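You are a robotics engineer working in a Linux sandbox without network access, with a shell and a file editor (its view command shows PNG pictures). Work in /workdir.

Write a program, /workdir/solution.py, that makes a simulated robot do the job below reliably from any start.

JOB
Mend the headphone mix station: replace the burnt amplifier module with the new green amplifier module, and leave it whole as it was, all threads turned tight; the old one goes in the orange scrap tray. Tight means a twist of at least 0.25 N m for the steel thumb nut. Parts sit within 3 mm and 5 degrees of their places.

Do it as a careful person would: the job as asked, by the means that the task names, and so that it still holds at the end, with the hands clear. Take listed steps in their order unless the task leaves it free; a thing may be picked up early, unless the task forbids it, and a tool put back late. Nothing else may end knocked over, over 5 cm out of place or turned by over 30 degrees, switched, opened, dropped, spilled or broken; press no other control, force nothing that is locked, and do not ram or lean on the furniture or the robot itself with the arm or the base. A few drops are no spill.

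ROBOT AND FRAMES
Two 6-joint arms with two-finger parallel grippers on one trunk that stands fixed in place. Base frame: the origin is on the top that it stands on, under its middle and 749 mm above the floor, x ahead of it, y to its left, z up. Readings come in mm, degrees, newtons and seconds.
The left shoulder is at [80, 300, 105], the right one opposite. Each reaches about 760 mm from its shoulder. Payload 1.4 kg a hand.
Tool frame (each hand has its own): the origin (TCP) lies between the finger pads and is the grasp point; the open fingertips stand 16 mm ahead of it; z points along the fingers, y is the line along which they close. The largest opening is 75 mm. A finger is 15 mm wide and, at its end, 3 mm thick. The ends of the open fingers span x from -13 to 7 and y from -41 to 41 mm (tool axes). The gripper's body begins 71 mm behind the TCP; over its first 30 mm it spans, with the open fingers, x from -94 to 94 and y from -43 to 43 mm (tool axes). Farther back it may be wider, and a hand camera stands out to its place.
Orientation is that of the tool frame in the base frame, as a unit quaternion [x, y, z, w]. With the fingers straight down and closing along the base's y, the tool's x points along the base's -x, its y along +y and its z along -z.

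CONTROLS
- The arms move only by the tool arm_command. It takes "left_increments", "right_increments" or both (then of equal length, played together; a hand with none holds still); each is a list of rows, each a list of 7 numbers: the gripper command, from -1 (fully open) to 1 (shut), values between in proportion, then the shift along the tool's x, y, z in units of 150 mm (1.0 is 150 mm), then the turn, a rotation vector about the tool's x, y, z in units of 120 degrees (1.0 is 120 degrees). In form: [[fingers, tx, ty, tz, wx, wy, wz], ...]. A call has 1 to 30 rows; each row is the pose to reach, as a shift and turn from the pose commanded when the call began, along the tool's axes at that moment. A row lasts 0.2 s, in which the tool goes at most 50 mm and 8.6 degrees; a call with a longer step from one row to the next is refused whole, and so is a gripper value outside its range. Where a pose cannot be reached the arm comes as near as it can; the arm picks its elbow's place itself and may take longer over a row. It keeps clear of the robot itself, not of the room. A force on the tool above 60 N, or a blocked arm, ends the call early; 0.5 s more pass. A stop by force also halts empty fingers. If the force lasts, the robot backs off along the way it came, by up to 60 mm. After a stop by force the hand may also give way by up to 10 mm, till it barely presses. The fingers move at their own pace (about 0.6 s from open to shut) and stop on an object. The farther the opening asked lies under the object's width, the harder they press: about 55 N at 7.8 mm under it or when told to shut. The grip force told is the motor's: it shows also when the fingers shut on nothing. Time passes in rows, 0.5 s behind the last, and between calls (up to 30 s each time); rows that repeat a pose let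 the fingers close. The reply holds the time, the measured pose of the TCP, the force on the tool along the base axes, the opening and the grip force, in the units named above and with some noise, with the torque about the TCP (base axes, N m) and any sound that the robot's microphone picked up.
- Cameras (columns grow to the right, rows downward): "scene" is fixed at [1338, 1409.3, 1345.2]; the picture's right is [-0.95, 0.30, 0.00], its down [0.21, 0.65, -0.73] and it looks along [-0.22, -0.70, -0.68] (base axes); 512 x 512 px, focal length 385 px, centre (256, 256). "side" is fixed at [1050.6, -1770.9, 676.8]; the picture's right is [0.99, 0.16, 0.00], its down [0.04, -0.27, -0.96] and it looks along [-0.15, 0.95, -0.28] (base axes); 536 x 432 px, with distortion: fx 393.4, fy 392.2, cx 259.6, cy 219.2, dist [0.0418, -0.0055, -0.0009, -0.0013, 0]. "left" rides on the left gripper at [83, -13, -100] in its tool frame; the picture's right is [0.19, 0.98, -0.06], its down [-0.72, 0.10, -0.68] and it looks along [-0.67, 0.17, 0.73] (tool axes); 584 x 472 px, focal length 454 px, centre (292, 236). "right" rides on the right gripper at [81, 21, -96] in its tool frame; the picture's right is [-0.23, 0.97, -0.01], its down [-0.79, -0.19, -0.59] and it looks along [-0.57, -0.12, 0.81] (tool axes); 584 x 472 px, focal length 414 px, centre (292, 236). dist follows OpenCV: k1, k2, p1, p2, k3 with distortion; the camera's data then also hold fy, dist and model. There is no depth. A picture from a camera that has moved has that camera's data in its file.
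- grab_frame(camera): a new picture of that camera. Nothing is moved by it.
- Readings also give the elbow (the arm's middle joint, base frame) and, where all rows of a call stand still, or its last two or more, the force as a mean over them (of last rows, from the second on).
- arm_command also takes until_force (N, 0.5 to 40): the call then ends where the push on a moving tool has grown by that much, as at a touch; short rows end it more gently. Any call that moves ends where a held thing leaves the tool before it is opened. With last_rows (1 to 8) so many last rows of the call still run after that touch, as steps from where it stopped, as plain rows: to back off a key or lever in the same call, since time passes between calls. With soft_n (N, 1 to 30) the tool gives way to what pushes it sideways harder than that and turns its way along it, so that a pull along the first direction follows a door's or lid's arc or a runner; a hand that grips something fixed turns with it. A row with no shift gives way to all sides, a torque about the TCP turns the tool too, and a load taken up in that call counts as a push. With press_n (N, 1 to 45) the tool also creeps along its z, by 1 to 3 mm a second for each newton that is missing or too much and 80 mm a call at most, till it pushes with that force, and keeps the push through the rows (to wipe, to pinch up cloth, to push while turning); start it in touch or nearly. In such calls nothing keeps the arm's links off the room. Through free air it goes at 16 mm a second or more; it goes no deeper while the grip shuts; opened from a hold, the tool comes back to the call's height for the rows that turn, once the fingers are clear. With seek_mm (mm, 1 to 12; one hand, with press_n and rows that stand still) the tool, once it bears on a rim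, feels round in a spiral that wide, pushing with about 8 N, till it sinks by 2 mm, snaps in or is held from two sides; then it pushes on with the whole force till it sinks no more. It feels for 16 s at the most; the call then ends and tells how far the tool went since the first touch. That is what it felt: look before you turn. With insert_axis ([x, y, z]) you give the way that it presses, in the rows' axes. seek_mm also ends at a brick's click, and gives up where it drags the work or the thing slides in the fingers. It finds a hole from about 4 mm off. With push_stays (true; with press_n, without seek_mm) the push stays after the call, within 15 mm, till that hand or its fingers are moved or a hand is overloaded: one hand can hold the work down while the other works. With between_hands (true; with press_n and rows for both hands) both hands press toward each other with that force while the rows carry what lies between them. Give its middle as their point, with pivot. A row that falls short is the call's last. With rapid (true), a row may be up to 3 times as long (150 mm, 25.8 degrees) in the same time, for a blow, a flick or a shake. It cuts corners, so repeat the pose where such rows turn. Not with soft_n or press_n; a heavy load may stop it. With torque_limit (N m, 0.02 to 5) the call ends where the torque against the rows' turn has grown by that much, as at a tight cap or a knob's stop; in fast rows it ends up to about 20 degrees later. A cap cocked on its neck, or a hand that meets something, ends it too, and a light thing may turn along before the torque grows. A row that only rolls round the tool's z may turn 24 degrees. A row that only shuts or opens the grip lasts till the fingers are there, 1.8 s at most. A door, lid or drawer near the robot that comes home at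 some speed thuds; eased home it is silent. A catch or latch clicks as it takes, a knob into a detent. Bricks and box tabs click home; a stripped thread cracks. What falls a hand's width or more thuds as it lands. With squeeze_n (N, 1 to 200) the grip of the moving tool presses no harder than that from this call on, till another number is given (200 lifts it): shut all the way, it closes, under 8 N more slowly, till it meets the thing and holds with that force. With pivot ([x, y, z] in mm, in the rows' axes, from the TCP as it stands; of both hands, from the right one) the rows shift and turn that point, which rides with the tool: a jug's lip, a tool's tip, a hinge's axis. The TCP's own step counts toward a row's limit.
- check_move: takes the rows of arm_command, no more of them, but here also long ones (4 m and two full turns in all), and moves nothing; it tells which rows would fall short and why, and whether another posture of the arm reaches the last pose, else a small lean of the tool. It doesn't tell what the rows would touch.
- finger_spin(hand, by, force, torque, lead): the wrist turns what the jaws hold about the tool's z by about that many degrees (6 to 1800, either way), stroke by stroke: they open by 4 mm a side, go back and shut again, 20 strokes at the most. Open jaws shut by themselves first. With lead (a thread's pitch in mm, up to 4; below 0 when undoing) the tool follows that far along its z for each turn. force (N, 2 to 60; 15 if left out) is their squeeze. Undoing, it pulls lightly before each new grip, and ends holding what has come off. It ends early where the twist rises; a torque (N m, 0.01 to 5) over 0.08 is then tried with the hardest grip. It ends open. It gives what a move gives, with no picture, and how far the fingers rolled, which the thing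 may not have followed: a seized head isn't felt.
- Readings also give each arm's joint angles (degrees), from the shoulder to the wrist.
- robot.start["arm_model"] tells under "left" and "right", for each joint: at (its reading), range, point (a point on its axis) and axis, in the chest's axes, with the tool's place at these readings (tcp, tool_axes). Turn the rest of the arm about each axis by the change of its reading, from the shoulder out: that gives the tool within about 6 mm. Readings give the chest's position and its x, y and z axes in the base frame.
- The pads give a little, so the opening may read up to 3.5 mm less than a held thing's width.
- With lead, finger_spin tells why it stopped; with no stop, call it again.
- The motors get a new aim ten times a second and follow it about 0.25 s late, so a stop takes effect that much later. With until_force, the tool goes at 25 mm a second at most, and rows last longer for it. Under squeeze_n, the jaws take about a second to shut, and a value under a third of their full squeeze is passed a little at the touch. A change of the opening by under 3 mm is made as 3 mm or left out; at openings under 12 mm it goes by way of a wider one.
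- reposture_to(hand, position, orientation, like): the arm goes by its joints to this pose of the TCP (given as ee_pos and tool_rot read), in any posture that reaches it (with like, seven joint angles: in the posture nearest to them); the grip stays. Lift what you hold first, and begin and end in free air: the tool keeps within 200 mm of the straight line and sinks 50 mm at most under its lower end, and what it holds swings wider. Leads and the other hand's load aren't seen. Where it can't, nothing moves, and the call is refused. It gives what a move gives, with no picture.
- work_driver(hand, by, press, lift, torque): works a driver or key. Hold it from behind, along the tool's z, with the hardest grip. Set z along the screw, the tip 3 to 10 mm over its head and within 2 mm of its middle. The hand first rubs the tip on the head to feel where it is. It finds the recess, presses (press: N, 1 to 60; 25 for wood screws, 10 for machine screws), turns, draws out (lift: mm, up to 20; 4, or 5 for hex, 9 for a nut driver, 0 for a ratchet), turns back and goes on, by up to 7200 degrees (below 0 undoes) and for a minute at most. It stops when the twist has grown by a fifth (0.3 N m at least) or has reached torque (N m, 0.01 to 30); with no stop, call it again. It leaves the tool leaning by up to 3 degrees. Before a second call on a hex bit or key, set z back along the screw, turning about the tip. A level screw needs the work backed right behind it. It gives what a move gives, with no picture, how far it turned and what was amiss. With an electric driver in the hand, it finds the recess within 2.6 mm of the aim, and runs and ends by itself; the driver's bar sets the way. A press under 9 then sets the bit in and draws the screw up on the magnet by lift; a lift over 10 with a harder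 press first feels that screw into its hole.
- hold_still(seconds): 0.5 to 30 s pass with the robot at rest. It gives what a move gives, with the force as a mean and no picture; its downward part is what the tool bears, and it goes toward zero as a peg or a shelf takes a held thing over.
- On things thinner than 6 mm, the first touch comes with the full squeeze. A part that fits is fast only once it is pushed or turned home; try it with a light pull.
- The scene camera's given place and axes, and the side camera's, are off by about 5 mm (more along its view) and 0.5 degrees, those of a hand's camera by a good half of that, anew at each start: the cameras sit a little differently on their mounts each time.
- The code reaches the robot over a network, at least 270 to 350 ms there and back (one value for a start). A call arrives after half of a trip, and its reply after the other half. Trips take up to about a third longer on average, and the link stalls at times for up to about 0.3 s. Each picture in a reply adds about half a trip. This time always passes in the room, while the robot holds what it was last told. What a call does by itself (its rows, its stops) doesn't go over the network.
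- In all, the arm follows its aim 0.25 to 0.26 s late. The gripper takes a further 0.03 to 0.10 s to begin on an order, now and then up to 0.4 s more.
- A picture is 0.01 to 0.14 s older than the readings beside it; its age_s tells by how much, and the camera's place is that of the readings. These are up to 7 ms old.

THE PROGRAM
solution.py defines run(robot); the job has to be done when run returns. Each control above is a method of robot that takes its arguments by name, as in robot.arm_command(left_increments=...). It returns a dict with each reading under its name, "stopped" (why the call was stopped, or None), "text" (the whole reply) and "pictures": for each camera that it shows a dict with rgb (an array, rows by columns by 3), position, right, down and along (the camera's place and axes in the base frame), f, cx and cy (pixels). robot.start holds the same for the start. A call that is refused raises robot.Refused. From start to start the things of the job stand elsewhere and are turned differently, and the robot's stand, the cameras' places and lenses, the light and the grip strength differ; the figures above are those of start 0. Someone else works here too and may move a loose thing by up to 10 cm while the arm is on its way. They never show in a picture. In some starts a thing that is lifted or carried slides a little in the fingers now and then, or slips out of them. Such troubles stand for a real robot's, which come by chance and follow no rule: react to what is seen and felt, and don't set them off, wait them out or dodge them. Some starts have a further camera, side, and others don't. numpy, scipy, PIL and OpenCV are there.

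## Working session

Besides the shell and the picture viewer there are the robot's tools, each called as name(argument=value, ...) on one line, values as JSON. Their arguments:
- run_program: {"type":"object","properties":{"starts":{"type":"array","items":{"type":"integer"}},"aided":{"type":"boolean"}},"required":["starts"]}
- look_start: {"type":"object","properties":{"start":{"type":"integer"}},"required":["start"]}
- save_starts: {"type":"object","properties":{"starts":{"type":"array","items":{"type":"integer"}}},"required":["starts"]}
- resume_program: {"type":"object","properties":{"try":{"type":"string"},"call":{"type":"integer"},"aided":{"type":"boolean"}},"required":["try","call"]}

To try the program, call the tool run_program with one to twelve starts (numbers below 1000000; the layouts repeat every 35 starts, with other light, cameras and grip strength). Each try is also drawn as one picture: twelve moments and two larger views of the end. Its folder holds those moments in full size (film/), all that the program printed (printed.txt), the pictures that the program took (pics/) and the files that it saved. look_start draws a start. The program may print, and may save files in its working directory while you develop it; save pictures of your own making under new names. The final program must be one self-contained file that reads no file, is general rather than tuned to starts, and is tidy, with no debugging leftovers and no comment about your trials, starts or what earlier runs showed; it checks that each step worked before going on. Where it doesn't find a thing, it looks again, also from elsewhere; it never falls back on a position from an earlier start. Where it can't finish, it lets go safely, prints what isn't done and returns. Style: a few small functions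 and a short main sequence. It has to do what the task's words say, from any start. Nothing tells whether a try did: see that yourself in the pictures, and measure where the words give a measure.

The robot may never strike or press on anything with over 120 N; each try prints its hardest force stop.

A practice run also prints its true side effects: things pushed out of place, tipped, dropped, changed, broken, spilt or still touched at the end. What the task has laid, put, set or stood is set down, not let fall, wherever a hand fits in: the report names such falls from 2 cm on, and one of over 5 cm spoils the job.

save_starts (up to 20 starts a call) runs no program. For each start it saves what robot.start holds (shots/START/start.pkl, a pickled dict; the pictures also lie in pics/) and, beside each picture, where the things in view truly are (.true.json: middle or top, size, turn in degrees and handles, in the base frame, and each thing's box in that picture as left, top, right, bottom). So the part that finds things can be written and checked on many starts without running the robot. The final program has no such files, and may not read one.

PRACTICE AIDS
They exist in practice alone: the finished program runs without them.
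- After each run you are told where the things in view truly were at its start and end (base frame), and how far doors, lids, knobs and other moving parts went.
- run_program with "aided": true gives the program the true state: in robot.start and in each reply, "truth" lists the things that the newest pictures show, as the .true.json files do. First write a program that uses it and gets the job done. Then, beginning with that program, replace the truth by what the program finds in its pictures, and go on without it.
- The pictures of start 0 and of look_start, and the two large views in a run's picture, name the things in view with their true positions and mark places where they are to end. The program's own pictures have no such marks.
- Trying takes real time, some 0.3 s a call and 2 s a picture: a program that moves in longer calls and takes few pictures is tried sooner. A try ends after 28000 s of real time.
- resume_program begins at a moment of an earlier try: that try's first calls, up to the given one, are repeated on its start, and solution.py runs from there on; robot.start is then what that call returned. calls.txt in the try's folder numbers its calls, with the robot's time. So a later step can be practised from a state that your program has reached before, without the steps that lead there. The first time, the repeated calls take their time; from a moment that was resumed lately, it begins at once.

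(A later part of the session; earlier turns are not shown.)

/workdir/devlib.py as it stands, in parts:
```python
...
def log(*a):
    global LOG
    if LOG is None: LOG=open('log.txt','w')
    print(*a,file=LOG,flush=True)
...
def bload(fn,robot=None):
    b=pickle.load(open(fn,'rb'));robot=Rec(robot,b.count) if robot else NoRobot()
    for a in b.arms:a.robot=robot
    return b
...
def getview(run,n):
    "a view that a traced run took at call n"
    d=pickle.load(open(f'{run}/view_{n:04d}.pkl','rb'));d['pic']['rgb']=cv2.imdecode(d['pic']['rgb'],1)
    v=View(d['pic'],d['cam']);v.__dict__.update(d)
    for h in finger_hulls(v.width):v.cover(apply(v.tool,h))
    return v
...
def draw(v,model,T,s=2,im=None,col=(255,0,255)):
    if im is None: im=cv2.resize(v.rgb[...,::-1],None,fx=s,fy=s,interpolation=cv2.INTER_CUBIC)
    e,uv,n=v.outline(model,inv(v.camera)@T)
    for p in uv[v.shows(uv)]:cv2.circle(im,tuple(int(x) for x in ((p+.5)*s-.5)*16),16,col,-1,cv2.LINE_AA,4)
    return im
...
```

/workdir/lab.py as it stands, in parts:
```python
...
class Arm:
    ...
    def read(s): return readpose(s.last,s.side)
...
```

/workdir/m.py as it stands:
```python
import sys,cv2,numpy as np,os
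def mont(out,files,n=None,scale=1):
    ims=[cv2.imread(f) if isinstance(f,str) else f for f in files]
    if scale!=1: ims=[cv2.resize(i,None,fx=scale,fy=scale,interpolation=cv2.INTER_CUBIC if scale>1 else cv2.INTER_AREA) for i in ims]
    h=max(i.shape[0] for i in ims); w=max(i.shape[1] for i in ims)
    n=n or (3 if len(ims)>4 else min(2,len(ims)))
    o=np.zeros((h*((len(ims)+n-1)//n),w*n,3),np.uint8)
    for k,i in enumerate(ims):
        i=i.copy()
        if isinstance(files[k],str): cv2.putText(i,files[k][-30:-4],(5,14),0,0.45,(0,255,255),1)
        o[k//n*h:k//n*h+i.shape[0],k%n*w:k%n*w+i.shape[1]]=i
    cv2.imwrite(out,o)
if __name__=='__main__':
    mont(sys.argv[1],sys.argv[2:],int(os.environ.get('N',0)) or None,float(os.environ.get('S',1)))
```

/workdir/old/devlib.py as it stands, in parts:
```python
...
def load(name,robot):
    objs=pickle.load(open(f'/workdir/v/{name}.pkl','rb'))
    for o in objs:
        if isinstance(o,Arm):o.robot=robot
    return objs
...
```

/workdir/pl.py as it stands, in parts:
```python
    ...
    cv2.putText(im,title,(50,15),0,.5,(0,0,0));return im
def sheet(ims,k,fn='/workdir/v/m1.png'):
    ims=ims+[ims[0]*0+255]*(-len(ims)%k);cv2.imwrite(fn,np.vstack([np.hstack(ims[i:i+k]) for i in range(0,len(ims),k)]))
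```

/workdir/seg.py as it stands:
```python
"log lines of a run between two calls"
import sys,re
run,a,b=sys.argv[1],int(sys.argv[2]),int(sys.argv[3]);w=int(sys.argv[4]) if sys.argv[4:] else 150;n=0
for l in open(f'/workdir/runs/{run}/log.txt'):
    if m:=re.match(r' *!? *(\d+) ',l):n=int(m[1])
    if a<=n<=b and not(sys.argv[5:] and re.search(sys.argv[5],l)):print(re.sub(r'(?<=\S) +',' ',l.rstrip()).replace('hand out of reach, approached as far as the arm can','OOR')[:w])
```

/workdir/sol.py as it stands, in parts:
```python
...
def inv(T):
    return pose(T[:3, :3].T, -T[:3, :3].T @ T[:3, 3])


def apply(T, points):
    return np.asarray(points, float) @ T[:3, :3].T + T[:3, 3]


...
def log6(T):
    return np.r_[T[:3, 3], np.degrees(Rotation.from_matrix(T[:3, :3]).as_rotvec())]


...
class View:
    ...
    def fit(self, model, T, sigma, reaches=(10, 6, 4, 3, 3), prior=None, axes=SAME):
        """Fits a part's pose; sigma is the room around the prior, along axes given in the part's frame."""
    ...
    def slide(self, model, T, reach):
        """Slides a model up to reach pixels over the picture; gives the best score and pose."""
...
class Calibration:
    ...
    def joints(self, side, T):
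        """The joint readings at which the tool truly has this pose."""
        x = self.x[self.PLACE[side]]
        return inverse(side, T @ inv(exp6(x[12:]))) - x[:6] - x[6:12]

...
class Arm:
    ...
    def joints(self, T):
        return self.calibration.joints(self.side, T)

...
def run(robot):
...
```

```bash
cd /workdir && cat jl.py; python jl.py 047_start9 822 853 1 | cut -c1-150; echo;  python jl.py 047_start71 893 919 1 | cut -c1-150; echo; python jl.py 047_start61 984 1003 1 | cut -c1-150
```

```text
"jl.py run first last: joint log"
import sys,numpy as np
f=lambda v:' '.join('%5.1f'%x for x in v)
for l in open(f'/workdir/runs/{sys.argv[1]}/joints.txt'):
    w=l.split()
    if int(sys.argv[2])<=int(w[0])<=int(sys.argv[3]):
        v=np.array(w[4:],float);q0,c0,g,c,q,l0,l1=v[:42].reshape(7,6)
        print(w[0],w[1][0],w[2][:6].ljust(6),'want',f(g-q0),'| err',f(q-g),'| c-q',f(c-q),*(('| lag',f(l0),f(l1)) if len(sys.argv)>4 else ()))
827 l travel want -102.4  55.1  -1.4 -72.1 -45.2  26.1 | err   0.0   0.4  -0.4   0.6   0.1   0.1 | c-q  -0.2   0.5  -0.4  -0.9  -0.4   0.7 | lag   0.1
830 l straig want  -0.0   3.9   3.6  -8.2  -0.1  -0.1 | err   0.1  -0.5  -0.5   0.1  -0.4  -0.0 | c-q   0.0   1.1   0.7  -0.8   0.1  -0.0 | lag   0.1 
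831 l g/push want   0.4   0.8   0.5   1.0   0.3   0.6 | err   0.0   0.0   0.0   0.0   0.0   0.0 | c-q  -0.3   8.1   5.8  16.7  14.1  -5.6 | lag   0.1 
832 r g/stro want  -4.6   5.0  -6.2   1.2  -0.1  44.1 | err   0.0   0.0   0.0   0.0   0.0   0.0 | c-q   0.0   0.0   0.0   0.0   0.0   0.0 | lag   0.1 
833 l g/push want  -0.0  -0.0  -0.4   2.1   1.7  -0.4 | err   0.0   0.0   0.0   0.0   0.0   0.0 | c-q  -0.1   0.1   0.0  -0.9   0.1  -0.4 | lag   0.1 
835 l straig want   0.0  -3.7  -2.8   6.6   0.0   0.0 | err   0.3   1.8  -0.4   2.2   1.9   0.3 | c-q  -0.2  -2.2  -0.1  -1.9  -1.8   0.0 | lag   0.1 
836 r let_go want   0.0   0.0  -0.0   0.1  -0.0   0.0 | err   0.0   0.0   0.0   0.0   0.0   0.0 | c-q   0.1  -0.4  -0.1   0.0   0.2  -0.0 | lag   0.1 
839 r straig want   0.0  -1.0  -4.3   5.3   0.0   0.0 | err  -0.1   0.1  -0.1   0.1  -0.0  -0.1 | c-q   0.2  -1.1  -0.5   0.5   0.2   0.1 | lag   0.1 
845 l travel want 101.9 -56.4   1.9  69.6  44.0 -26.6 | err  -6.0   2.8  -4.3  -0.7  -5.4  -2.1 | c-q   6.3  -4.6   4.9  -0.7   5.8   2.1 | lag   0.1 
846 l recove want  -4.8   2.9  -3.7   0.2  -4.3  -0.9 | err   0.0   0.0   0.0   0.0   0.0   0.0 | c-q   4.9  -4.2   4.0  -2.0   4.4   1.2 | lag   0.1 
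847 r recove want  -0.0   0.0   0.0  -0.1   0.0  -0.0 | err   0.0   0.0   0.0   0.0   0.0   0.0 | c-q   0.2  -0.4   0.1   0.0   0.1  -0.0 | lag   0.1 
850 l travel want  10.7  -5.7   8.0   0.5   9.7   3.1 | err  -5.6   2.2  -4.0  -0.4  -5.1  -1.8 | c-q   5.9  -4.1   4.6  -1.0   5.5   2.5 | lag   0.1 
853 l travel want   5.5  -2.2   4.0   0.4   5.1   1.8 | err  -5.6   2.7  -4.4  -0.3  -5.1  -1.6 | c-q   6.0  -4.5   5.0  -1.1   5.5   2.3 | lag   0.1 

895 l travel want -99.4  56.6   0.1 -82.1 -53.5  23.0 | err   0.1  -0.5   0.5   0.0   0.2  -0.1 | c-q  -0.4   0.6  -1.0   0.5   0.4  -0.3 | lag  -0.1 
897 l nudge/ want   0.0   1.0  -0.2  -0.8   0.0   0.0 | err  -0.0  -0.5   0.2  -0.2  -0.1   0.1 | c-q  -0.1   0.9  -1.0  -0.4   0.0  -0.2 | lag  -0.1 
899 l straig want  -0.0   4.9   2.0  -6.4  -0.1  -0.0 | err  -0.1  -0.8  -0.2  -0.6  -0.3   0.1 | c-q  -0.2   1.3   0.4   0.2  -0.3  -0.2 | lag  -0.1 
900 l g/push want  -0.0   1.0   0.7   0.1   0.8   0.3 | err   0.0   0.0   0.0   0.0   0.0   0.0 | c-q  -0.0   8.0   5.4  17.9  12.6  -5.5 | lag  -0.1 
901 r g/stro want  -2.4  -7.5  10.2  -2.7  -0.4  50.7 | err   0.0   0.0   0.0   0.0   0.0   0.0 | c-q   0.0   0.0   0.0   0.0   0.0   0.0 | lag   0.0 
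902 l g/push want  -0.1   0.0  -0.6   2.4   1.5  -0.4 | err   0.0   0.0   0.0   0.0   0.0   0.0 | c-q  -0.0  -0.1  -0.2  -0.2  -0.1  -0.6 | lag  -0.1 
904 l straig want   0.0  -4.2  -2.2   6.4   0.0   0.0 | err   0.1   1.6  -0.4   2.1   1.5  -0.2 | c-q  -0.2  -2.3  -0.5  -1.6  -1.6   0.1 | lag  -0.1 
905 r let_go want   0.0   0.0   0.0   0.0  -0.0   0.1 | err   0.0   0.0   0.0   0.0   0.0   0.0 | c-q  -0.0   0.1  -0.3   0.1  -0.0  -0.2 | lag   0.0 
908 r straig want   0.0  -1.1  -4.2   5.3   0.0   0.0 | err   0.0   0.2  -0.2   0.1  -0.0   0.0 | c-q  -0.0  -0.8  -0.6   0.5  -0.0  -0.1 | lag   0.0 
912 l travel want  99.9 -58.8   0.6  81.3  52.7 -23.1 | err  -6.4   2.5  -3.6  -1.0  -5.3  -2.2 | c-q   6.5  -4.5   4.2  -0.2   5.8   1.8 | lag  -0.1 
913 l recove want  -4.6   2.7  -3.3  -0.2  -3.4  -0.6 | err   0.0   0.0   0.0   0.0   0.0   0.0 | c-q   4.5  -4.0   3.4  -1.5   3.3   0.5 | lag  -0.1 
914 r recove want   0.1   0.0   0.1  -0.1   0.1   0.0 | err   0.0   0.0   0.0   0.0   0.0   0.0 | c-q  -0.1  -0.1  -0.1   0.1  -0.1  -0.1 | lag   0.0 
917 r travel want -40.8 -44.2  11.2   2.8   2.0 -95.2 | err  -0.7  -0.5   0.3  -0.3  -0.1  -0.6 | c-q   0.6  -0.3   0.1   0.8   0.5   0.3 | lag   0.0 
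919 l travel want -56.4  59.6 -44.0   9.2  50.4 -99.2 | err  -0.4   4.5  -7.1   4.3  -0.1   2.1 | c-q   0.1  -5.1   6.6  -5.6   0.5  -2.5 | lag  -0.1 

984 l travel want -37.6  44.3  -1.6 -49.8  39.5 -12.3 | err   0.2   0.7  -0.3   0.5   0.1  -0.0 | c-q  -0.4   0.4  -0.2  -0.9   0.4  -0.4 | lag  -0.1 
986 l nudge/ want  -0.4   0.9  -0.5  -0.5   0.4   0.8 | err   0.0  -0.1   0.4   0.1  -0.2  -0.0 | c-q  -0.4   0.7  -0.7  -0.7   0.5   0.3 | lag  -0.2 
988 l straig want  -0.0   2.9   4.0  -7.2   0.2   0.0 | err  -0.0  -0.4  -0.4   0.5   0.5   0.0 | c-q  -0.2   1.0   1.1  -1.1  -0.1  -0.1 | lag  -0.2 
989 l g/push want  -0.2   0.9   0.9   0.1  -0.8   0.1 | err   0.0   0.0   0.0   0.0   0.0   0.0 | c-q  -0.0   7.1   5.6  13.2 -14.7   4.4 | lag  -0.2 
990 r g/stro want  -1.9   6.6  -8.6   2.7   0.1  38.4 | err   0.0   0.0   0.0   0.0   0.0   0.0 | c-q   0.0   0.0   0.0   0.0   0.0   0.0 | lag   0.2 
991 l g/push want  -0.0  -0.0  -0.0   1.2  -1.8   0.2 | err   0.0   0.0   0.0   0.0   0.0   0.0 | c-q  -0.1  -0.0  -0.1   0.4   0.2   0.3 | lag  -0.2 
993 l straig want   0.0  -2.7  -4.3   7.0   0.0   0.0 | err  -0.3   1.4   0.9   1.3  -1.7  -0.1 | c-q   0.2  -2.0  -1.4  -0.8   1.7   0.0 | lag  -0.2 
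994 r let_go want   0.0   0.0  -0.0   0.0  -0.1  -0.0 | err   0.0   0.0   0.0   0.0   0.0   0.0 | c-q   0.1  -0.1  -0.2  -0.0  -0.2   0.0 | lag   0.2 
997 r straig want   0.0  -0.7  -4.5   5.2   0.0   0.0 | err  -0.1   0.5  -0.3   0.1  -0.1  -0.0 | c-q   0.2  -1.2  -0.5   0.4  -0.2   0.0 | lag   0.2 
1001 r travel want -75.1 -50.7  21.3  -1.7  -0.8  48.5 | err   0.8  -0.1  -0.4   0.1  -0.0   0.1 | c-q  -0.9  -0.9   0.8  -0.8  -0.7   0.2 | lag   0.2
1003 l travel want   6.9  -1.7  -2.5  33.2 -39.3 -87.1 | err  -0.7   0.1  -0.5   0.7  -2.5  -1.0 | c-q   0.7  -1.9  -0.7  -1.3   2.2   0.6 | lag  -0.2
```

```bash
cd /workdir && python seg.py 047_start61 560 575 170; python jl.py 047_start61 566 571 | cut -c1-150; python seg.py 047_start61 675 720 150 'track|>.*(fetch|pick_up)| x '; python seg.py 047_start84 822 832 150; python seg.py 047_start71 417 455 130 ' x '
```

```text
 560 stroke left right thumb nut 270 180 23 = F[ 3.8 -4.4 1. ] w36.5 seat[ 0.49 -0.63 4.68 0.13 0.18 179.96] j6 0.31
 561 sight left 0.75/165 [2.12 0.47 0.07 0.05 0.11 0.57] moved [0.15 0.02 0.01]
 563 stroke left right thumb nut 180 270 14 = F[-4.1 2.5 0.7] w24.4 seat[ 1.09 -0.27 5.21 -0.06 -0.03 -89.98] j6 -0.56
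 564 push left -4 [-41.82 52.47 40.38 83.19 -0.2 26.4 ] = F[ 1.2 0.4 -4.7] w24.4 seat[ 0.14 0.04 7.01 -0.16 -0.01 -90.15]
 565 push left 0 [-41.82 52.47 40.38 83.19 -0.2 26.4 ] = F[-1.2 2.5 1.1] w24.4 seat[ 0.62 -0.54 5.19 -0.39 -0.01 -90.04]
 566 stroke left right thumb nut 270 180 23 = F[ 1.1 -1. -0.2] w36.4 seat[ 1.09 -0.18 4.77 -0.17 0.31 -179.95] j6 0.35
 567 sight left 0.78/173 [ 2. 0.51 -0.33 0.18 0.08 0.13] moved [ 0.2 -0.05 -0.01]
 568 stroke left right thumb nut 180 270 14 = F[-8.9 8. -0.1] w24.4 seat[ 0.98 -0.79 6.26 -0.13 -0.18 -90.39] j6 -0.78
 569 push left -4 [-41.83 52.5 40.11 83.32 -0.19 26.8 ] = F[-3.3 3.3 -2.3] w24.4 seat[ 1.23 -2.18 16.85 -0.78 -1.68 -90.18]
 570 push left -7 [-41.83 52.5 40.11 83.32 -0.19 26.8 ] = F[ 3.7 -3.7 -1.1] w24.4 seat[ 2.51 -5.94 26.4 -1.35 -3.55 -90.25]
 571 x unscrew: the left arm is held up
571 t1012 > recover
 573 t1014 > park left
  573 plan_spot left right thumb nut (0.0 0.0 20.5 y0.0 t180.0) = (376.0 174.2 2.2 y-49.8 t0.0) 255.30
566 l g/stro want  -2.8 -18.0  31.1 -12.7   0.0  87.2 | err   0.0   0.0   0.0   0.0   0.0   0.0 | c-q   0.0  -1.5   0.8  -0.8   0.3   0.3
568 l g/stro want   2.7  18.2 -31.6  13.0  -0.3 -86.9 | err   0.0   0.0   0.0   0.0   0.0   0.0 | c-q   0.2   0.6  -0.3   0.0  -0.3  -0.8
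569 l g/push want   0.0  -1.4  -0.1   0.0   0.1  -0.2 | err   0.0   0.0   0.0   0.0   0.0   0.0 | c-q  -0.2  -1.0  -1.2   0.8  -0.5   0.2
570 l g/push want  -0.1  -0.8  -0.9  -0.0  -0.1   0.0 | err   0.0   0.0   0.0   0.0   0.0   0.0 | c-q  -0.2  -1.1  -0.7   1.4  -0.6   0.1
571 l straig want   0.0   1.8  -5.9   4.1   0.0   0.0 | err   0.0  -0.9   1.4  -4.1  -0.0   0.1 | c-q  -0.0   1.6  -2.0   4.1   0.0  -0.1
  675 push left 0 [-75.92 22.98 110.83 11.3 -36.77 18.69] 0 0 15.80 = F[0.9 4.1 0. ] w0.0 (-71.6 -1.1 -17.0 y-106.1 t46.9)
  678 check_hand right = M1.00/39 (333.0 -15.2 53.3 y23.0 t0.7) [ 0.02 0.28 26.33 3.37 3.75 -89.55] w29.0
  678 sight right 0.81/284 [ 0.06 0.53 -0.03 -0.01 0.05 0.07] moved [0.09 0.08 0.01]
  678 pick_up burnt module = right
  678 t1166 > park right
   678 plan_spot right burnt module (0.0 0.3 26.3 y-83.9 t175.5) = (186.7 -212.1 2.5 y78.4 t0.0) 249.53
   685 check_hand right = M0.97/38 (188.8 -212.0 39.3 y78.2 t0.3) [ 0.02 0.28 26.33 3.37 3.75 -89.55] w29.0
   685 t1181 > set_down right (186.7 -212.1 2.5 y78.4 t0.0)
    687 t1184 > let_go right
   691 plan_pick burnt module = left (4.6 -0.0 29.0 y180.0 t155.0)
   691 t1189 > take left burnt module (4.6 -0.0 29.0 y180.0 t155.0)
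     697 detect_near burnt module (185.4 -212.8 1.3 y78.1 t0.3) = M0.53/52 (186.3 -197.6 8.2 y-16.4 t88.4)
    697 locate burnt module = False (185.4 -212.8 1.3 y78.1 t0.3)
697 t1200 > recover
 701 t1205 > find_station
  706 sight right 0.87/321 [ 0.79 0.03 -0.43 0.2 -0.38 -0.14] moved [-0.25 -0.15 -0.04]
706 t1216 > scrap burnt module
   706 t1216 > find burnt module
     709 detect_near burnt module (185.4 -212.8 1.3 y78.1 t0.3) = M0.91/62 (185.5 -213.3 -0.2 y78.2 t0.6)
     712 detect_near burnt module (185.4 -212.8 1.3 y78.1 t0.3) = M0.98/45 (184.8 -213.1 1.4 y78.2 t1.6)
    712 confirm burnt module (185.4 -212.8 1.3 y78.1 t0.3) = True
   712 plan_pick burnt module = left (4.6 -0.0 29.0 y180.0 t155.0)
   712 t1224 > take left burnt module (4.6 -0.0 29.0 y180.0 t155.0)
     718 detect_near burnt module (185.5 -213.3 -0.2 y78.2 t0.6) = M0.81/42 (186.3 -203.0 -3.3 y-3.8 t38.9)
    718 locate burnt module = True (186.3 -203.0 -3.3 y-3.8 t38.9)
718 t1237 > recover
      823 track left thumb nut (238.4 -32.3 -7.4 y156.2 t0.3) = M0.89/58 (239.3 -33.2 -7.9 y155.1 t0.1)
     823 locate left thumb nut = True (239.3 -33.2 -7.9 y155.1 t0.1)
     826 check_hand right = M0.95/36 (239.4 -33.2 -7.3 y155.1 t0.1) [ 0.45 0.53 19.64 0.12 -0.16 -120.09] w24.1
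    829 check_hand right = M1.00/38 (238.9 -34.0 13.5 y155.2 t0.5) [ 0.45 0.53 19.64 0.12 -0.16 -120.09] w24.1
   829 pick_up left thumb nut = right
  829 fetch left thumb nut = right
  829 plan_turning left thumb nut right = right 240 450
   832 check_hand right = M0.97/38 (329.2 -76.2 56.0 y53.1 t0.8) [-0.12 -0.69 19.64 0.12 0.15 90. ] w23.8
   832 x touch_down: the station is not where it was
  832 x start_thread: the station is not where it was
 832 x screw_on: the station is not where it was
832 t1421 > recover
417 t733 > unscrew right thumb nut
 417 t733 > loosen right thumb nut
  417 plan_hold right thumb nut = right (0.0 0.0 20.5 y0.0 t180.0) (-66.8 11.5 14.5 y-74.0 t150.0) 62.15 cpu5
  417 t733 > take right right thumb nut (0.0 0.0 20.5 y0.0 t180.0)
421 t744 > recover
 424 t748 > find_station
  431 sight left 1.00/310 [-4.05 1.62 0.13 0.13 0.13 -0.27] moved [-0.82 -0.11 -0.22]
431 t761 > unscrew right thumb nut
 431 t761 > loosen right thumb nut
  431 plan_hold right thumb nut = right (0.0 0.0 20.5 y0.0 t180.0) (-66.2 18.7 14.9 y-73.4 t153.1) 65.18 cpu5
  431 t761 > take right right thumb nut (0.0 0.0 20.5 y0.0 t180.0)
439 t780 > recover
 442 t784 > find_station
  447 sight left 0.96/357 [-0.22 -2.63 -3.06 -0.9 0.35 -0.3 ] moved [-0.01 0.06 -0.07]
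447 t794 > unscrew right thumb nut
 447 t794 > loosen right thumb nut
  447 plan_hold right thumb nut = right (0.0 0.0 20.5 y0.0 t180.0) (-86.5 10.1 16.0 y-107.8 t158.1) 62.56 cpu5
  447 t794 > take right right thumb nut (0.0 0.0 20.5 y0.0 t180.0)
   453 sight right 0.95/76 [ 0.7 -0.95 -0.74 -0.4 -0.35 0.21] moved [0.04 0.14 0.02]
```

```bash
cd /workdir && cat > lm.py <<'E'
"lm.py run:call ...: montage of views from several runs, with the expected station drawn"
from devlib import *
from m import mont
ims=[];b=bload('runs/047_start9/ck01.pkl')
for a in sys.argv[1:]:
    if ':' in a:run,a=a.split(':')
    v=getview('runs/'+run,int(a))
    for p in b.parts:p.seated,p.T=v.parts[p.name]
    im=draw(v,(b.plate if b.plate.seated else b.case).edges,v.S,1);cv2.putText(im,f'{run[9:]}:{a} {v.side}',(5,28),0,.8,(0,255,255),2);ims.append(im)
k=1 if len(ims)<2 else 2 if len(ims)<5 else 3 if len(ims)<10 else 4
mont('v/m1.png',ims,k,min(1,2.4/k))
E
python lm.py 047_start84:832 870 047_start71:421 439 047_start61:697 718
```

```text
(no output)
```

View /workdir/v/m1.png

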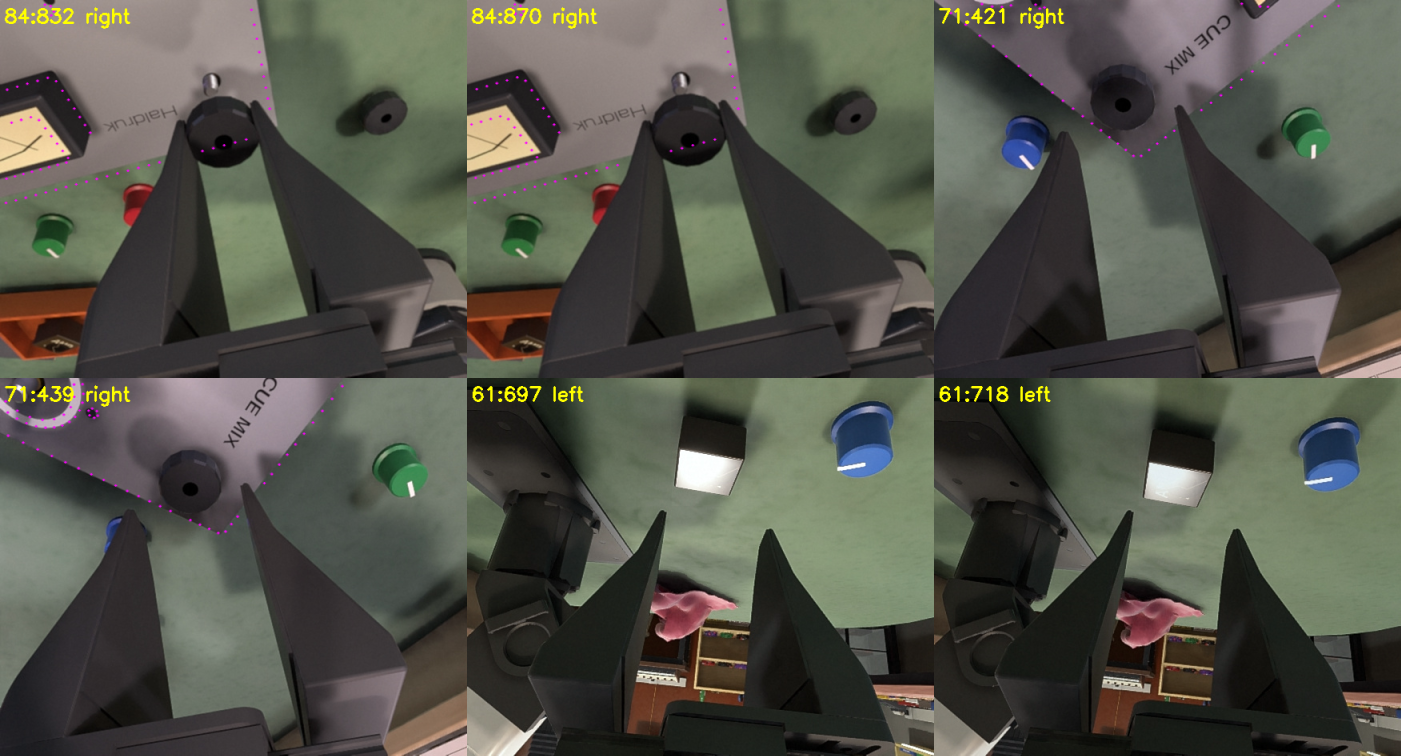

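```bash
cd /workdir && cat > x.py <<'E'
from devlib import *
import glob
for f in sorted(glob.glob('runs/04[457]*/ck09.pkl')):
    b=bload(f);Q={'left':[],'right':[]}
    for l in open(f[:-8]+'joints.txt'):
        w=l.split();Q[w[1]].append(np.array(w[4:],float)[24:30])
    print(f[5:-9],b.calibration.x[:6].round(1),b.calibration.x[18:24].round(1),[np.max(Q[s],0)[3].round(1).item() for s in Q])
print([(j['range']) for j in pickle.load(open('shots/9/start.pkl','rb'))['arm_model']['left']['joints']])
E
python x.py; python seg.py 047_start71 670 807 175 'check_hand|track| x |trim'
```

```text
045_start2 [-1.4 -0.   0.2 -4.1 -1.3 -0.7] [-1.3  0.3  0.4 -0.9  0.9 -0.1] [80.8, 87.3]
045_start26 [ 0.8  0.1  0.3  3.2 -0.1  0.9] [ 0.9 -0.3  0.4  0.2 -0.6  1.2] [83.6, 81.9]
045_start3 [-1.3 -0.2 -0.1 -4.   2.4 -2.3] [-2.6 -0.2  0.2  0.6 -0.1 -3.8] [83.0, 81.9]
045_start9 [-0.5 -0.5  0.3 -2.8  1.  -1.2] [-1.6 -0.3  0.  -0.5 -1.1 -0.8] [82.1, 81.6]
047_start61 [ 1.3 -0.   0.3  3.4  0.  -0.9] [ 0.5 -0.2  0.1  0.2 -0.8  1. ] [84.5, 81.8]
047_start71 [-0.3  0.2 -0.1 -0.9 -0.6 -2.4] [ 0.1 -0.1  0.4 -0.4  1.5 -0.1] [82.3, 82.1]
047_start84 [-1.7 -0.3 -0.2 -3.6 -1.5 -0.5] [-2.2  0.2  0.3  0.  -1.3 -2.3] [85.1, 79.5]
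047_start9 [-0.4 -0.5  0.4 -2.8  1.  -1. ] [-1.4 -0.3 -0.1 -0.6 -1.1 -1. ] [79.4, 81.5]
  670 pick_up faceplate = right
 670 fetch faceplate = right
 670 t1164 > post_watcher right
  676 sight left 0.79/206 [ 1.23 4.92 0.97 -0.01 -0.55 0.33] moved [ 0.56 0.45 -0.11]
 676 post_watcher right = <function post_watcher.<locals
 676 t1175 > enter right 1 <function post_watcher.<locals
  695 touch_down right 0 <function post_watcher.<locals = (305.0 -204.1 33.4 y-94.1 t0.3) F[-2.9 -1.7 2.2] w29.6 seat[ 3.53 2.24 17.99 -0.2 0. 0. ]
  696 push right 1 [ 27.13 9.66 110.96 59.47 -1.32 -59.09] = F[ 4.1 2.1 19.6] w29.6 seat[ 2.67 2.44 17.3 0.27 0.16 -0. ]
  697 push right 0 [ 27.13 9.66 110.96 59.47 -1.32 -59.09] = F[ 2.5 2.3 16.4] w29.6 seat[ 3.18 2.55 17.41 0.23 0.13 0.01]
  716 touch_down right 1 <function post_watcher.<locals = (304.3 -204.5 33.9 y-94.2 t0.5) F[-0.2 0.6 -1.5] w29.6 seat[ 2.65 0.31 12.16 -1.84 -0.64 -0.37]
  717 push right 1 [ 27.23 11.12 109.4 61.3 -1.61 -58.59] = F[ 1.5 -0.9 7.8] w29.6 seat[-0.76 1.69 1.92 -1.73 -0.25 -0.19]
  718 push right 0 [ 27.23 11.12 109.4 61.3 -1.61 -58.59] = F[2.8 1.5 5.7] w29.6 seat[ 0.16 2.06 2.19 -1.66 -0.29 -0.36]
  726 touch_down right 2 <function post_watcher.<locals = (303.5 -204.0 33.4 y-93.9 t0.3) F[-0.3 0.1 2.7] w29.6 seat[ 3.45 1.22 18.01 -0.4 -0.03 -0.24]
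  727 push right 1 [ 27.3 10.12 110.52 60.06 -1.1 -58.39] = F[ 5.2 2.9 18.5] w29.6 seat[ 3.3 0.84 17.13 0.04 0.21 -0.27]
  728 push right 0 [ 27.3 10.12 110.52 60.06 -1.1 -58.39] = F[ 2.6 2.6 16. ] w29.6 seat[ 3.76 0.97 17.23 0.03 0.21 -0.36]
  738 touch_down right 3 <function post_watcher.<locals = (306.8 -205.5 33.6 y-94.1 t0.2) F[-3. -2.7 1.5] w29.6 seat[ 3.77 4.22 18.05 0.34 -0.12 0.4 ]
  739 push right 1 [ 27.33 9.98 110.59 59.53 -0.62 -59. ] = F[ 4.8 2.6 20.1] w29.6 seat[ 3.81 3.06 17.18 0.47 0.17 0.27]
  740 push right 0 [ 27.33 9.98 110.59 59.53 -0.62 -59. ] = F[ 4.2 1.9 17.8] w29.6 seat[ 4.76 2.75 17.15 0.57 0.13 0.3 ]
  751 touch_down right 4 <function post_watcher.<locals = (304.0 -200.9 32.9 y-93.9 t0.3) F[-0.6 -0.7 -2. ] w29.6 seat[ 1.28 1.1 11.39 -1.05 -0.74 -0.09]
  752 push right 1 [ 27.97 11.09 109.71 60.6 -0.58 -57.81] = F[-0.5 -0.6 7.9] w29.6 seat[-1.97 2.01 0.91 -0.86 -0.1 0.08]
  753 push right 0 [ 27.97 11.09 109.71 60.6 -0.58 -57.81] = F[0.7 1.4 6.3] w29.6 seat[-1.68 2.13 1.2 -0.85 -0.13 0.04]
  770 touch_down right 5 <function post_watcher.<locals = (303.2 -206.6 33.6 y-94.0 t0.3) F[-1.8 -1.7 2.4] w29.6 seat[ 4.79 0.92 17.99 -0.05 -0.11 -0.05]
  771 push right 1 [ 27.52 9.76 110.98 59.77 -0.41 -58.2 ] = F[ 2.9 0.2 19.6] w29.6 seat[ 3.93 0.55 17.41 0.87 0.3 0.02]
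  772 push right 0 [ 27.52 9.76 110.98 59.77 -0.41 -58.2 ] = F[ 1.6 1.5 17. ] w29.6 seat[ 5.07 0.91 17.52 0.86 0.27 -0.1 ]
  785 touch_down right 6 <function post_watcher.<locals = (308.8 -204.1 33.3 y-94.1 t0.2) F[-1.8 0.3 2.6] w29.6 seat[ 2.44 6.49 18.22 0.68 0.1 -0.1 ]
  786 push right 1 [ 27.48 10.3 110.31 59.16 -0.19 -58.2 ] = F[ 3.8 0.9 20.1] w29.6 seat[ 2.42 4.63 17.52 1.15 0.28 -0.06]
  787 push right 0 [ 27.48 10.3 110.31 59.16 -0.19 -58.2 ] = F[ 2.9 1.9 17.7] w29.6 seat[ 3.08 4.95 17.45 1.09 0.28 -0.14]
  800 touch_down right 7 <function post_watcher.<locals = (301.3 -201.2 33.4 y-93.8 t0.2) F[-1. -0.3 -2.7] w29.6 seat[ 1.61 -0.56 12.97 -0.75 -0.47 -0.06]
  801 push right 1 [ 28.22 10.36 110.46 60.19 -0.32 -57.49] = F[0.8 1. 7.6] w29.6 seat[-0.72 1.59 0.57 -0.25 0.16 -0.18]
  802 push right 0 [ 28.22 10.36 110.46 60.19 -0.32 -57.49] = F[-0.3 1.6 5.1] w29.6 seat[-0.32 1.7 0.69 -0.28 0.07 -0.23]
 802 enter right 1 <function post_watcher.<locals = [ 28.22 10.36 110.46 60.19 -0.32 -57.49] cpu6
 802 t1298 > let_go right
 807 locate faceplate = True (304.2 -199.7 36.8 y-93.9 t0.3)
== 12 screw the left thumb nut tight
807 t1303 > screw_on left thumb nut
 807 t1303 > start_thread left thumb nut
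  807 t1303 > fetch left thumb nut
   807 t1303 > pick_up left thumb nut
    807 plan_pick left thumb nut = right (0.0 0.0 20.5 y0.0 t180.0)
    807 t1303 > take right left thumb nut (0.0 0.0 20.5 y0.0 t180.0)Traceback (most recent call last):
  File "/workdir/x.py", line 8, in <module>
    print([(j['range']) for j in pickle.load(open('shots/9/start.pkl','rb'))['arm_model']['left']['joints']])
                                 ~~~~~~~~~~~~~~~~~~~~~~~~~~~~~~~~~~~~~~~~~~~~~~~~~~~~~~~~~~~~~~~~^^^^^^^^^^
KeyError: 'joints'
```

```bash
cd /workdir && cat > x.py <<'E'
from devlib import *
import glob
from m import mont
for f in sorted(glob.glob('runs/04[457]*/joints.txt')):
    o=[]
    for l in open(f):
        w=l.split();q0,c0,g,c,q,l0,l1=np.array(w[4:],float)[:42].reshape(7,6)
        if q[3]>82.5 and c[3]-q[3]>.5:o.append('%s%s:%s q%.1f d%.1f (%.0f %.0f)'%(w[0],w[1][0],w[2][:4],q[3],c[3]-q[3],q[4],q[5]))
    if o:print(f[5:-11],*o[:12])
ims=[]
for run in sorted(glob.glob('runs/04[57]*')):
    if not os.path.exists(run+'/ck12.pkl'):continue
    L=open(run+'/log.txt').read().split('== 11')[1].split('== 12')[0].split('\n')
    n0=int([l for l in L if 'post_watcher' in l][-1].split()[0]);n1=int([l for l in L if 'touch_down' in l][0].split()[0])
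    fin=[l for l in L if ' push ' in l][-1].split('seat')[1];b=bload(run+'/ck11.pkl');w0=getview(run,n0);print(run,'final',fin,[l for l in L if 'sight' in l][-1])
    for n in range(n0+1,n1):
        if os.path.exists(f'{run}/view_{n:04d}.pkl') and (v:=getview(run,n)).side==w0.side:
            held=v.parts['faceplate'][1];last=v
    mc=w0.fit(b.case.edges,w0.slide(b.case.edges,w0.S,21)[1],[10,10,10,5,5,5]);print('   case in watcher after update',log6(inv(last.S)@last.camera@inv(w0.camera)@mc.T))
    v=last
    for sg in([3,3,3,1,1,1],[3,3,.3,1,1,1],[3,3,.05,1,1,1]):
        m=v.fit(b.plate.edges,v.slide(b.plate.edges,held,21)[1],sg,prior=held);print('   %.2f/%d'%(m.share,m.count),log6(inv(v.S)@held@inv(m.T)@v.S),np.sqrt(np.diag(np.linalg.inv(m.information))),apply(inv(v.S),v.camera[:3,3]).round())
    ims.append(draw(v,b.plate.edges,m.T,1))
mont('v/m1.png',ims,4,.65)
E
python x.py
```

```text
045_start26 461l:stra q83.6 d5.5 (-0 29)
047_start61 532l:g/pu q82.6 d0.7 (-0 26) 538l:g/pu q82.8 d0.6 (-0 26) 545l:g/pu q83.3 d0.7 (-1 26) 546l:g/pu q83.6 d1.0 (-1 26) 564l:g/pu q83.4 d0.6 (-0 26) 569l:g/pu q83.3 d0.8 (-0 27) 570l:g/pu q83.3 d1.4 (-0 27) 571l:stra q83.4 d4.1 (-0 27) 1022l:trav q83.3 d0.5 (2 53) 1065l:nudg q83.5 d0.6 (-0 32) 1067l:g/st q82.9 d0.6 (-1 32) 1071l:nudg q83.3 d0.8 (-0 32)
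047_start84 752l:trav q83.3 d0.6 (2 78)Traceback (most recent call last):
  File "/workdir/x.py", line 15, in <module>
    fin=[l for l in L if ' push ' in l][-1].split('seat')[1];b=bload(run+'/ck11.pkl');w0=getview(run,n0);print(run,'final',fin,[l for l in L if 'sight' in l][-1])
                                                                                         ~~~~~~~^^^^^^^^
  File "/workdir/devlib.py", line 44, in getview
    d=pickle.load(open(f'{run}/view_{n:04d}.pkl','rb'));d['pic']['rgb']=cv2.imdecode(d['pic']['rgb'],1)
                  ~~~~^^^^^^^^^^^^^^^^^^^^^^^^^^^^^^^^
FileNotFoundError: [Errno 2] No such file or directory: 'runs/045_start2/view_0552.pkl'
```

View /workdir/v/m1.png

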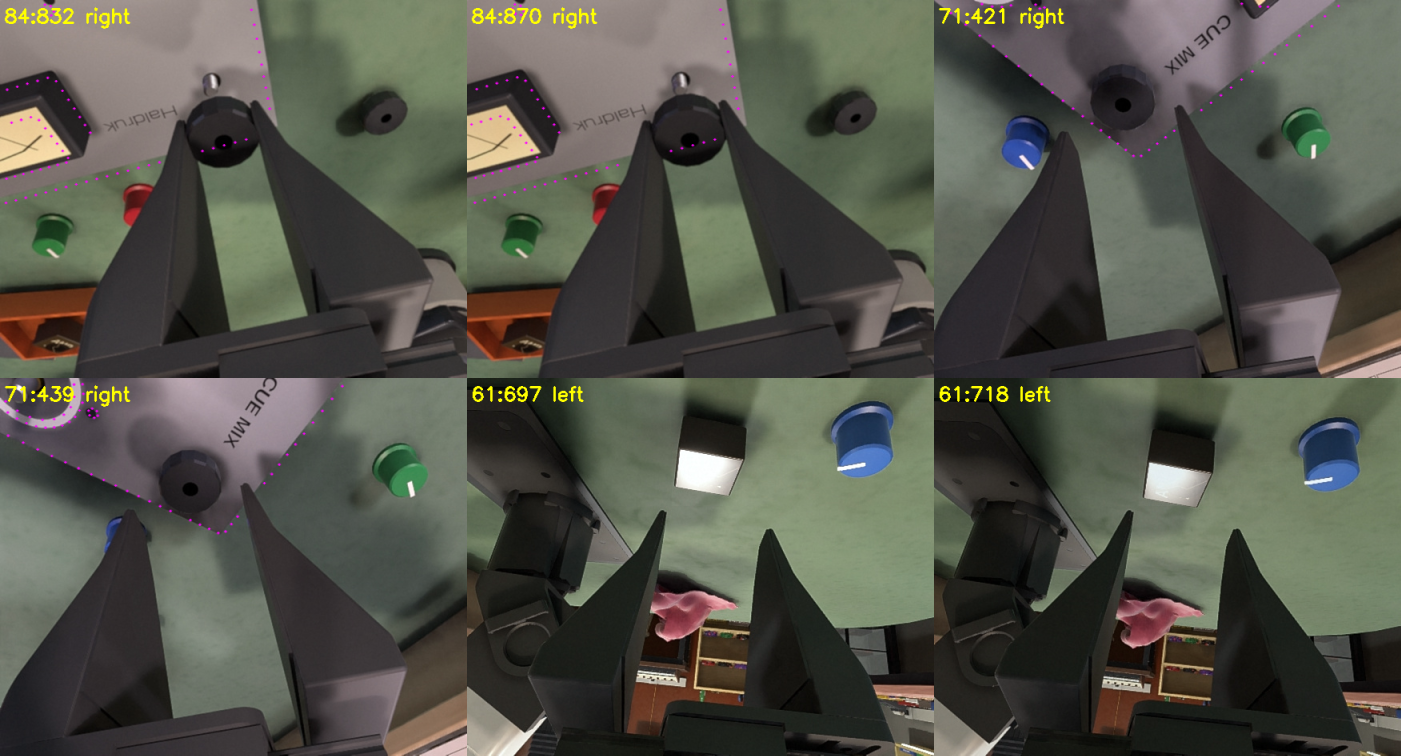

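```bash
cd /workdir && sed -i "s/if 'post_watcher' in l/if ' post_watcher ' in l/" x.py && python x.py | tail -n +4; python -c "
import pickle;print(str(pickle.load(open('shots/9/start.pkl','rb'))['arm_model']['left'])[:900])"
```

```text
runs/045_start2 final [-1.41 -0.68 -0.18  0.17  0.38  0.03]    525 sight left 0.96/384 [ 2.49  1.57 -5.97  0.69 -0.55  0.09] moved [-0.02 -0.33 -0.1 ]
   case in watcher after update [ 0.   -0.   -0.07 -0.02  0.01 -0.01]
   0.65/185 [-1.81 -0.85 -1.89 -0.52  0.23 -0.11] [0.19 0.17 0.27 0.23 0.16 0.12] [187.  91. 194.]
   0.64/184 [-1.21  0.13 -0.64  0.46  0.22 -0.18] [0.16 0.15 0.21 0.23 0.16 0.12] [187.  91. 194.]
   0.60/172 [-0.84  0.63 -0.01  0.85  0.24 -0.25] [0.13 0.13 0.05 0.2  0.17 0.12] [187.  91. 194.]
runs/045_start26 final [-0.59 -1.63  1.31  0.68 -0.01 -0.06]    609 sight right 0.93/397 [-2.18 -0.28 -1.18 -0.1   0.33  0.2 ] moved [-0.5  -0.38  0.04]
   case in watcher after update [-0.33  0.36  0.   -0.03  0.03  0.07]
   0.86/357 [ 1.04 -1.61  0.89 -0.11 -0.54 -0.2 ] [0.06 0.1  0.19 0.16 0.14 0.07] [ -34. -130.  255.]
   0.89/368 [ 1.13 -1.5   0.6  -0.16 -0.67 -0.26] [0.06 0.09 0.16 0.16 0.13 0.07] [ -34. -130.  255.]
   0.92/378 [ 1.32 -1.28  0.06 -0.24 -0.91 -0.37] [0.06 0.06 0.05 0.17 0.11 0.07] [ -34. -130.  255.]
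runs/045_start3 final [0.26 0.82 0.63 0.31 0.25 0.09]    520 sight left 0.90/304 [ 0.49  0.96 -1.49  0.3   0.09  0.14] moved [0.11 0.18 0.12]
   case in watcher after update [-0.15  0.7  -0.51  0.16  0.18  0.  ]
   1.00/267 [-0.58 -0.43 -0.42 -0.31  0.29  0.14] [0.23 0.14 0.33 0.49 0.17 0.07] [ 145. -106.  236.]
   0.99/266 [-0.4  -0.46 -0.14 -0.23  0.22  0.11] [0.2  0.13 0.22 0.47 0.17 0.07] [ 145. -106.  236.]
   0.99/265 [-0.29 -0.5   0.01 -0.22  0.18  0.09] [0.18 0.13 0.05 0.45 0.16 0.07] [ 145. -106.  236.]
runs/047_start61 final [ 1.52 -1.24  1.63  0.79 -0.08 -0.01]    876 sight right 0.90/414 [-0.15 -0.33 -2.04 -0.17  0.07 -0.06] moved [ 0.26  0.26 -0.04]
   case in watcher after update [ 0.25 -0.21  0.23  0.02 -0.11 -0.09]
   0.83/367 [ 1.91 -0.59 -0.37 -0.49 -0.55 -0.13] [0.2  0.12 0.27 0.15 0.11 0.06] [-146. -107.  224.]
   0.83/366 [ 1.53 -0.79  0.01 -0.55 -0.43 -0.08] [0.15 0.09 0.2  0.15 0.09 0.06] [-146. -107.  224.]
   0.82/364 [ 1.52 -0.79  0.02 -0.55 -0.43 -0.09] [0.08 0.06 0.05 0.15 0.07 0.05] [-146. -107.  224.]
runs/047_start71 final [-0.32  1.7   0.69 -0.28  0.07 -0.23]    676 sight left 0.79/206 [ 1.23  4.92  0.97 -0.01 -0.55  0.33] moved [ 0.56  0.45 -0.11]
   case in watcher after update [ 2.33 -0.27 -1.27 -0.11 -0.29 -0.09]
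   0.94/274 [ 3.44  3.63 -2.94 -0.07 -0.18 -0.1 ] [1.34 0.34 0.8  0.33 0.15 0.08] [-330. -129.  230.]
   0.91/263 [-1.16  2.34 -0.07 -0.02  0.25 -0.  ] [0.56 0.17 0.29 0.33 0.08 0.09] [-330. -129.  230.]
   0.90/262 [-1.39  2.26  0.07 -0.01  0.27  0.01] [0.34 0.13 0.05 0.33 0.07 0.09] [-330. -129.  230.]
runs/047_start84 final [-1.3  -1.57  0.46  0.17  0.05 -0.15]    786 sight left 0.83/361 [-1.   -0.34 -1.62 -0.08 -0.02  0.22] moved [-0.24 -0.55  0.08]
   case in watcher after update [-0.   -0.35 -0.25 -0.18 -0.14  0.12]
   0.66/252 [ 0.45 -3.54 -0.84  0.78 -0.46 -0.19] [0.1  0.28 0.27 0.16 0.14 0.11] [-117.  201.  229.]
   0.66/250 [ 0.27 -3.02 -0.35  0.93 -0.31 -0.29] [0.09 0.22 0.2  0.15 0.13 0.11] [-117.  201.  229.]
   0.66/249 [ 0.16 -2.65 -0.    1.05 -0.21 -0.35] [0.07 0.11 0.05 0.13 0.13 0.11] [-117.  201.  229.]
runs/047_start9 final [ 0.16  0.04  1.72 -1.58  0.01 -0.14]    717 sight left 0.78/381 [ 0.46  1.09 -4.91 -0.02  0.05  0.33] moved [ 0.61 -0.01  0.12]
   case in watcher after update [ 0.4  -0.24 -0.51 -0.09 -0.2   0.07]
   0.84/395 [-1.04  0.2  -0.17  0.09  0.23  0.01] [0.29 0.06 0.2  0.15 0.07 0.06] [-270.   -7.  213.]
   0.84/395 [-1.12  0.2  -0.1   0.1   0.24  0.01] [0.25 0.06 0.17 0.15 0.07 0.06] [-270.   -7.  213.]
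   0.84/392 [-1.25  0.21 -0.    0.11  0.25  0.01] [0.14 0.06 0.05 0.15 0.07 0.06] [-270.   -7.  213.]
{'at': [0.61, 25.04, 0.01, 75.64, 81.16, 89.36, 0.67], 'range': [[-148.0, 173.0], [-88.0, 118.0], [0.0, 0.0], [2.0, 175.0], [-88.0, 88.0], [2.0, 178.0], [-118.0, 118.0]], 'point': [[60.0, 300.0, -40.9], [80.0, 299.8, 0.0], [80.0, 299.8, 0.0], [191.7, 298.6, 239.2], [443.6, 295.9, 252.8], [480.7, 295.6, 177.5], [440.1, 295.6, 143.5]], 'axis': [[0.0, 0.0, -1.0], [0.0106, 0.9999, 0.0], [0.0, 0.0, 0.0], [0.0106, 0.9999, 0.0], [0.0106, 0.9999, 0.0], [0.9994, -0.0106, -0.0322], [0.0323, 0.0108, 0.9994]], 'slides': [False, False, False, False, False, False, False], 'tcp': [391.9, 294.1, 14.0], 'tool_axes': [[-0.9995, -0.0012, 0.0323], [-0.0015, 0.9999, -0.0108], [-0.0323, -0.0108, -0.9994]]}
```

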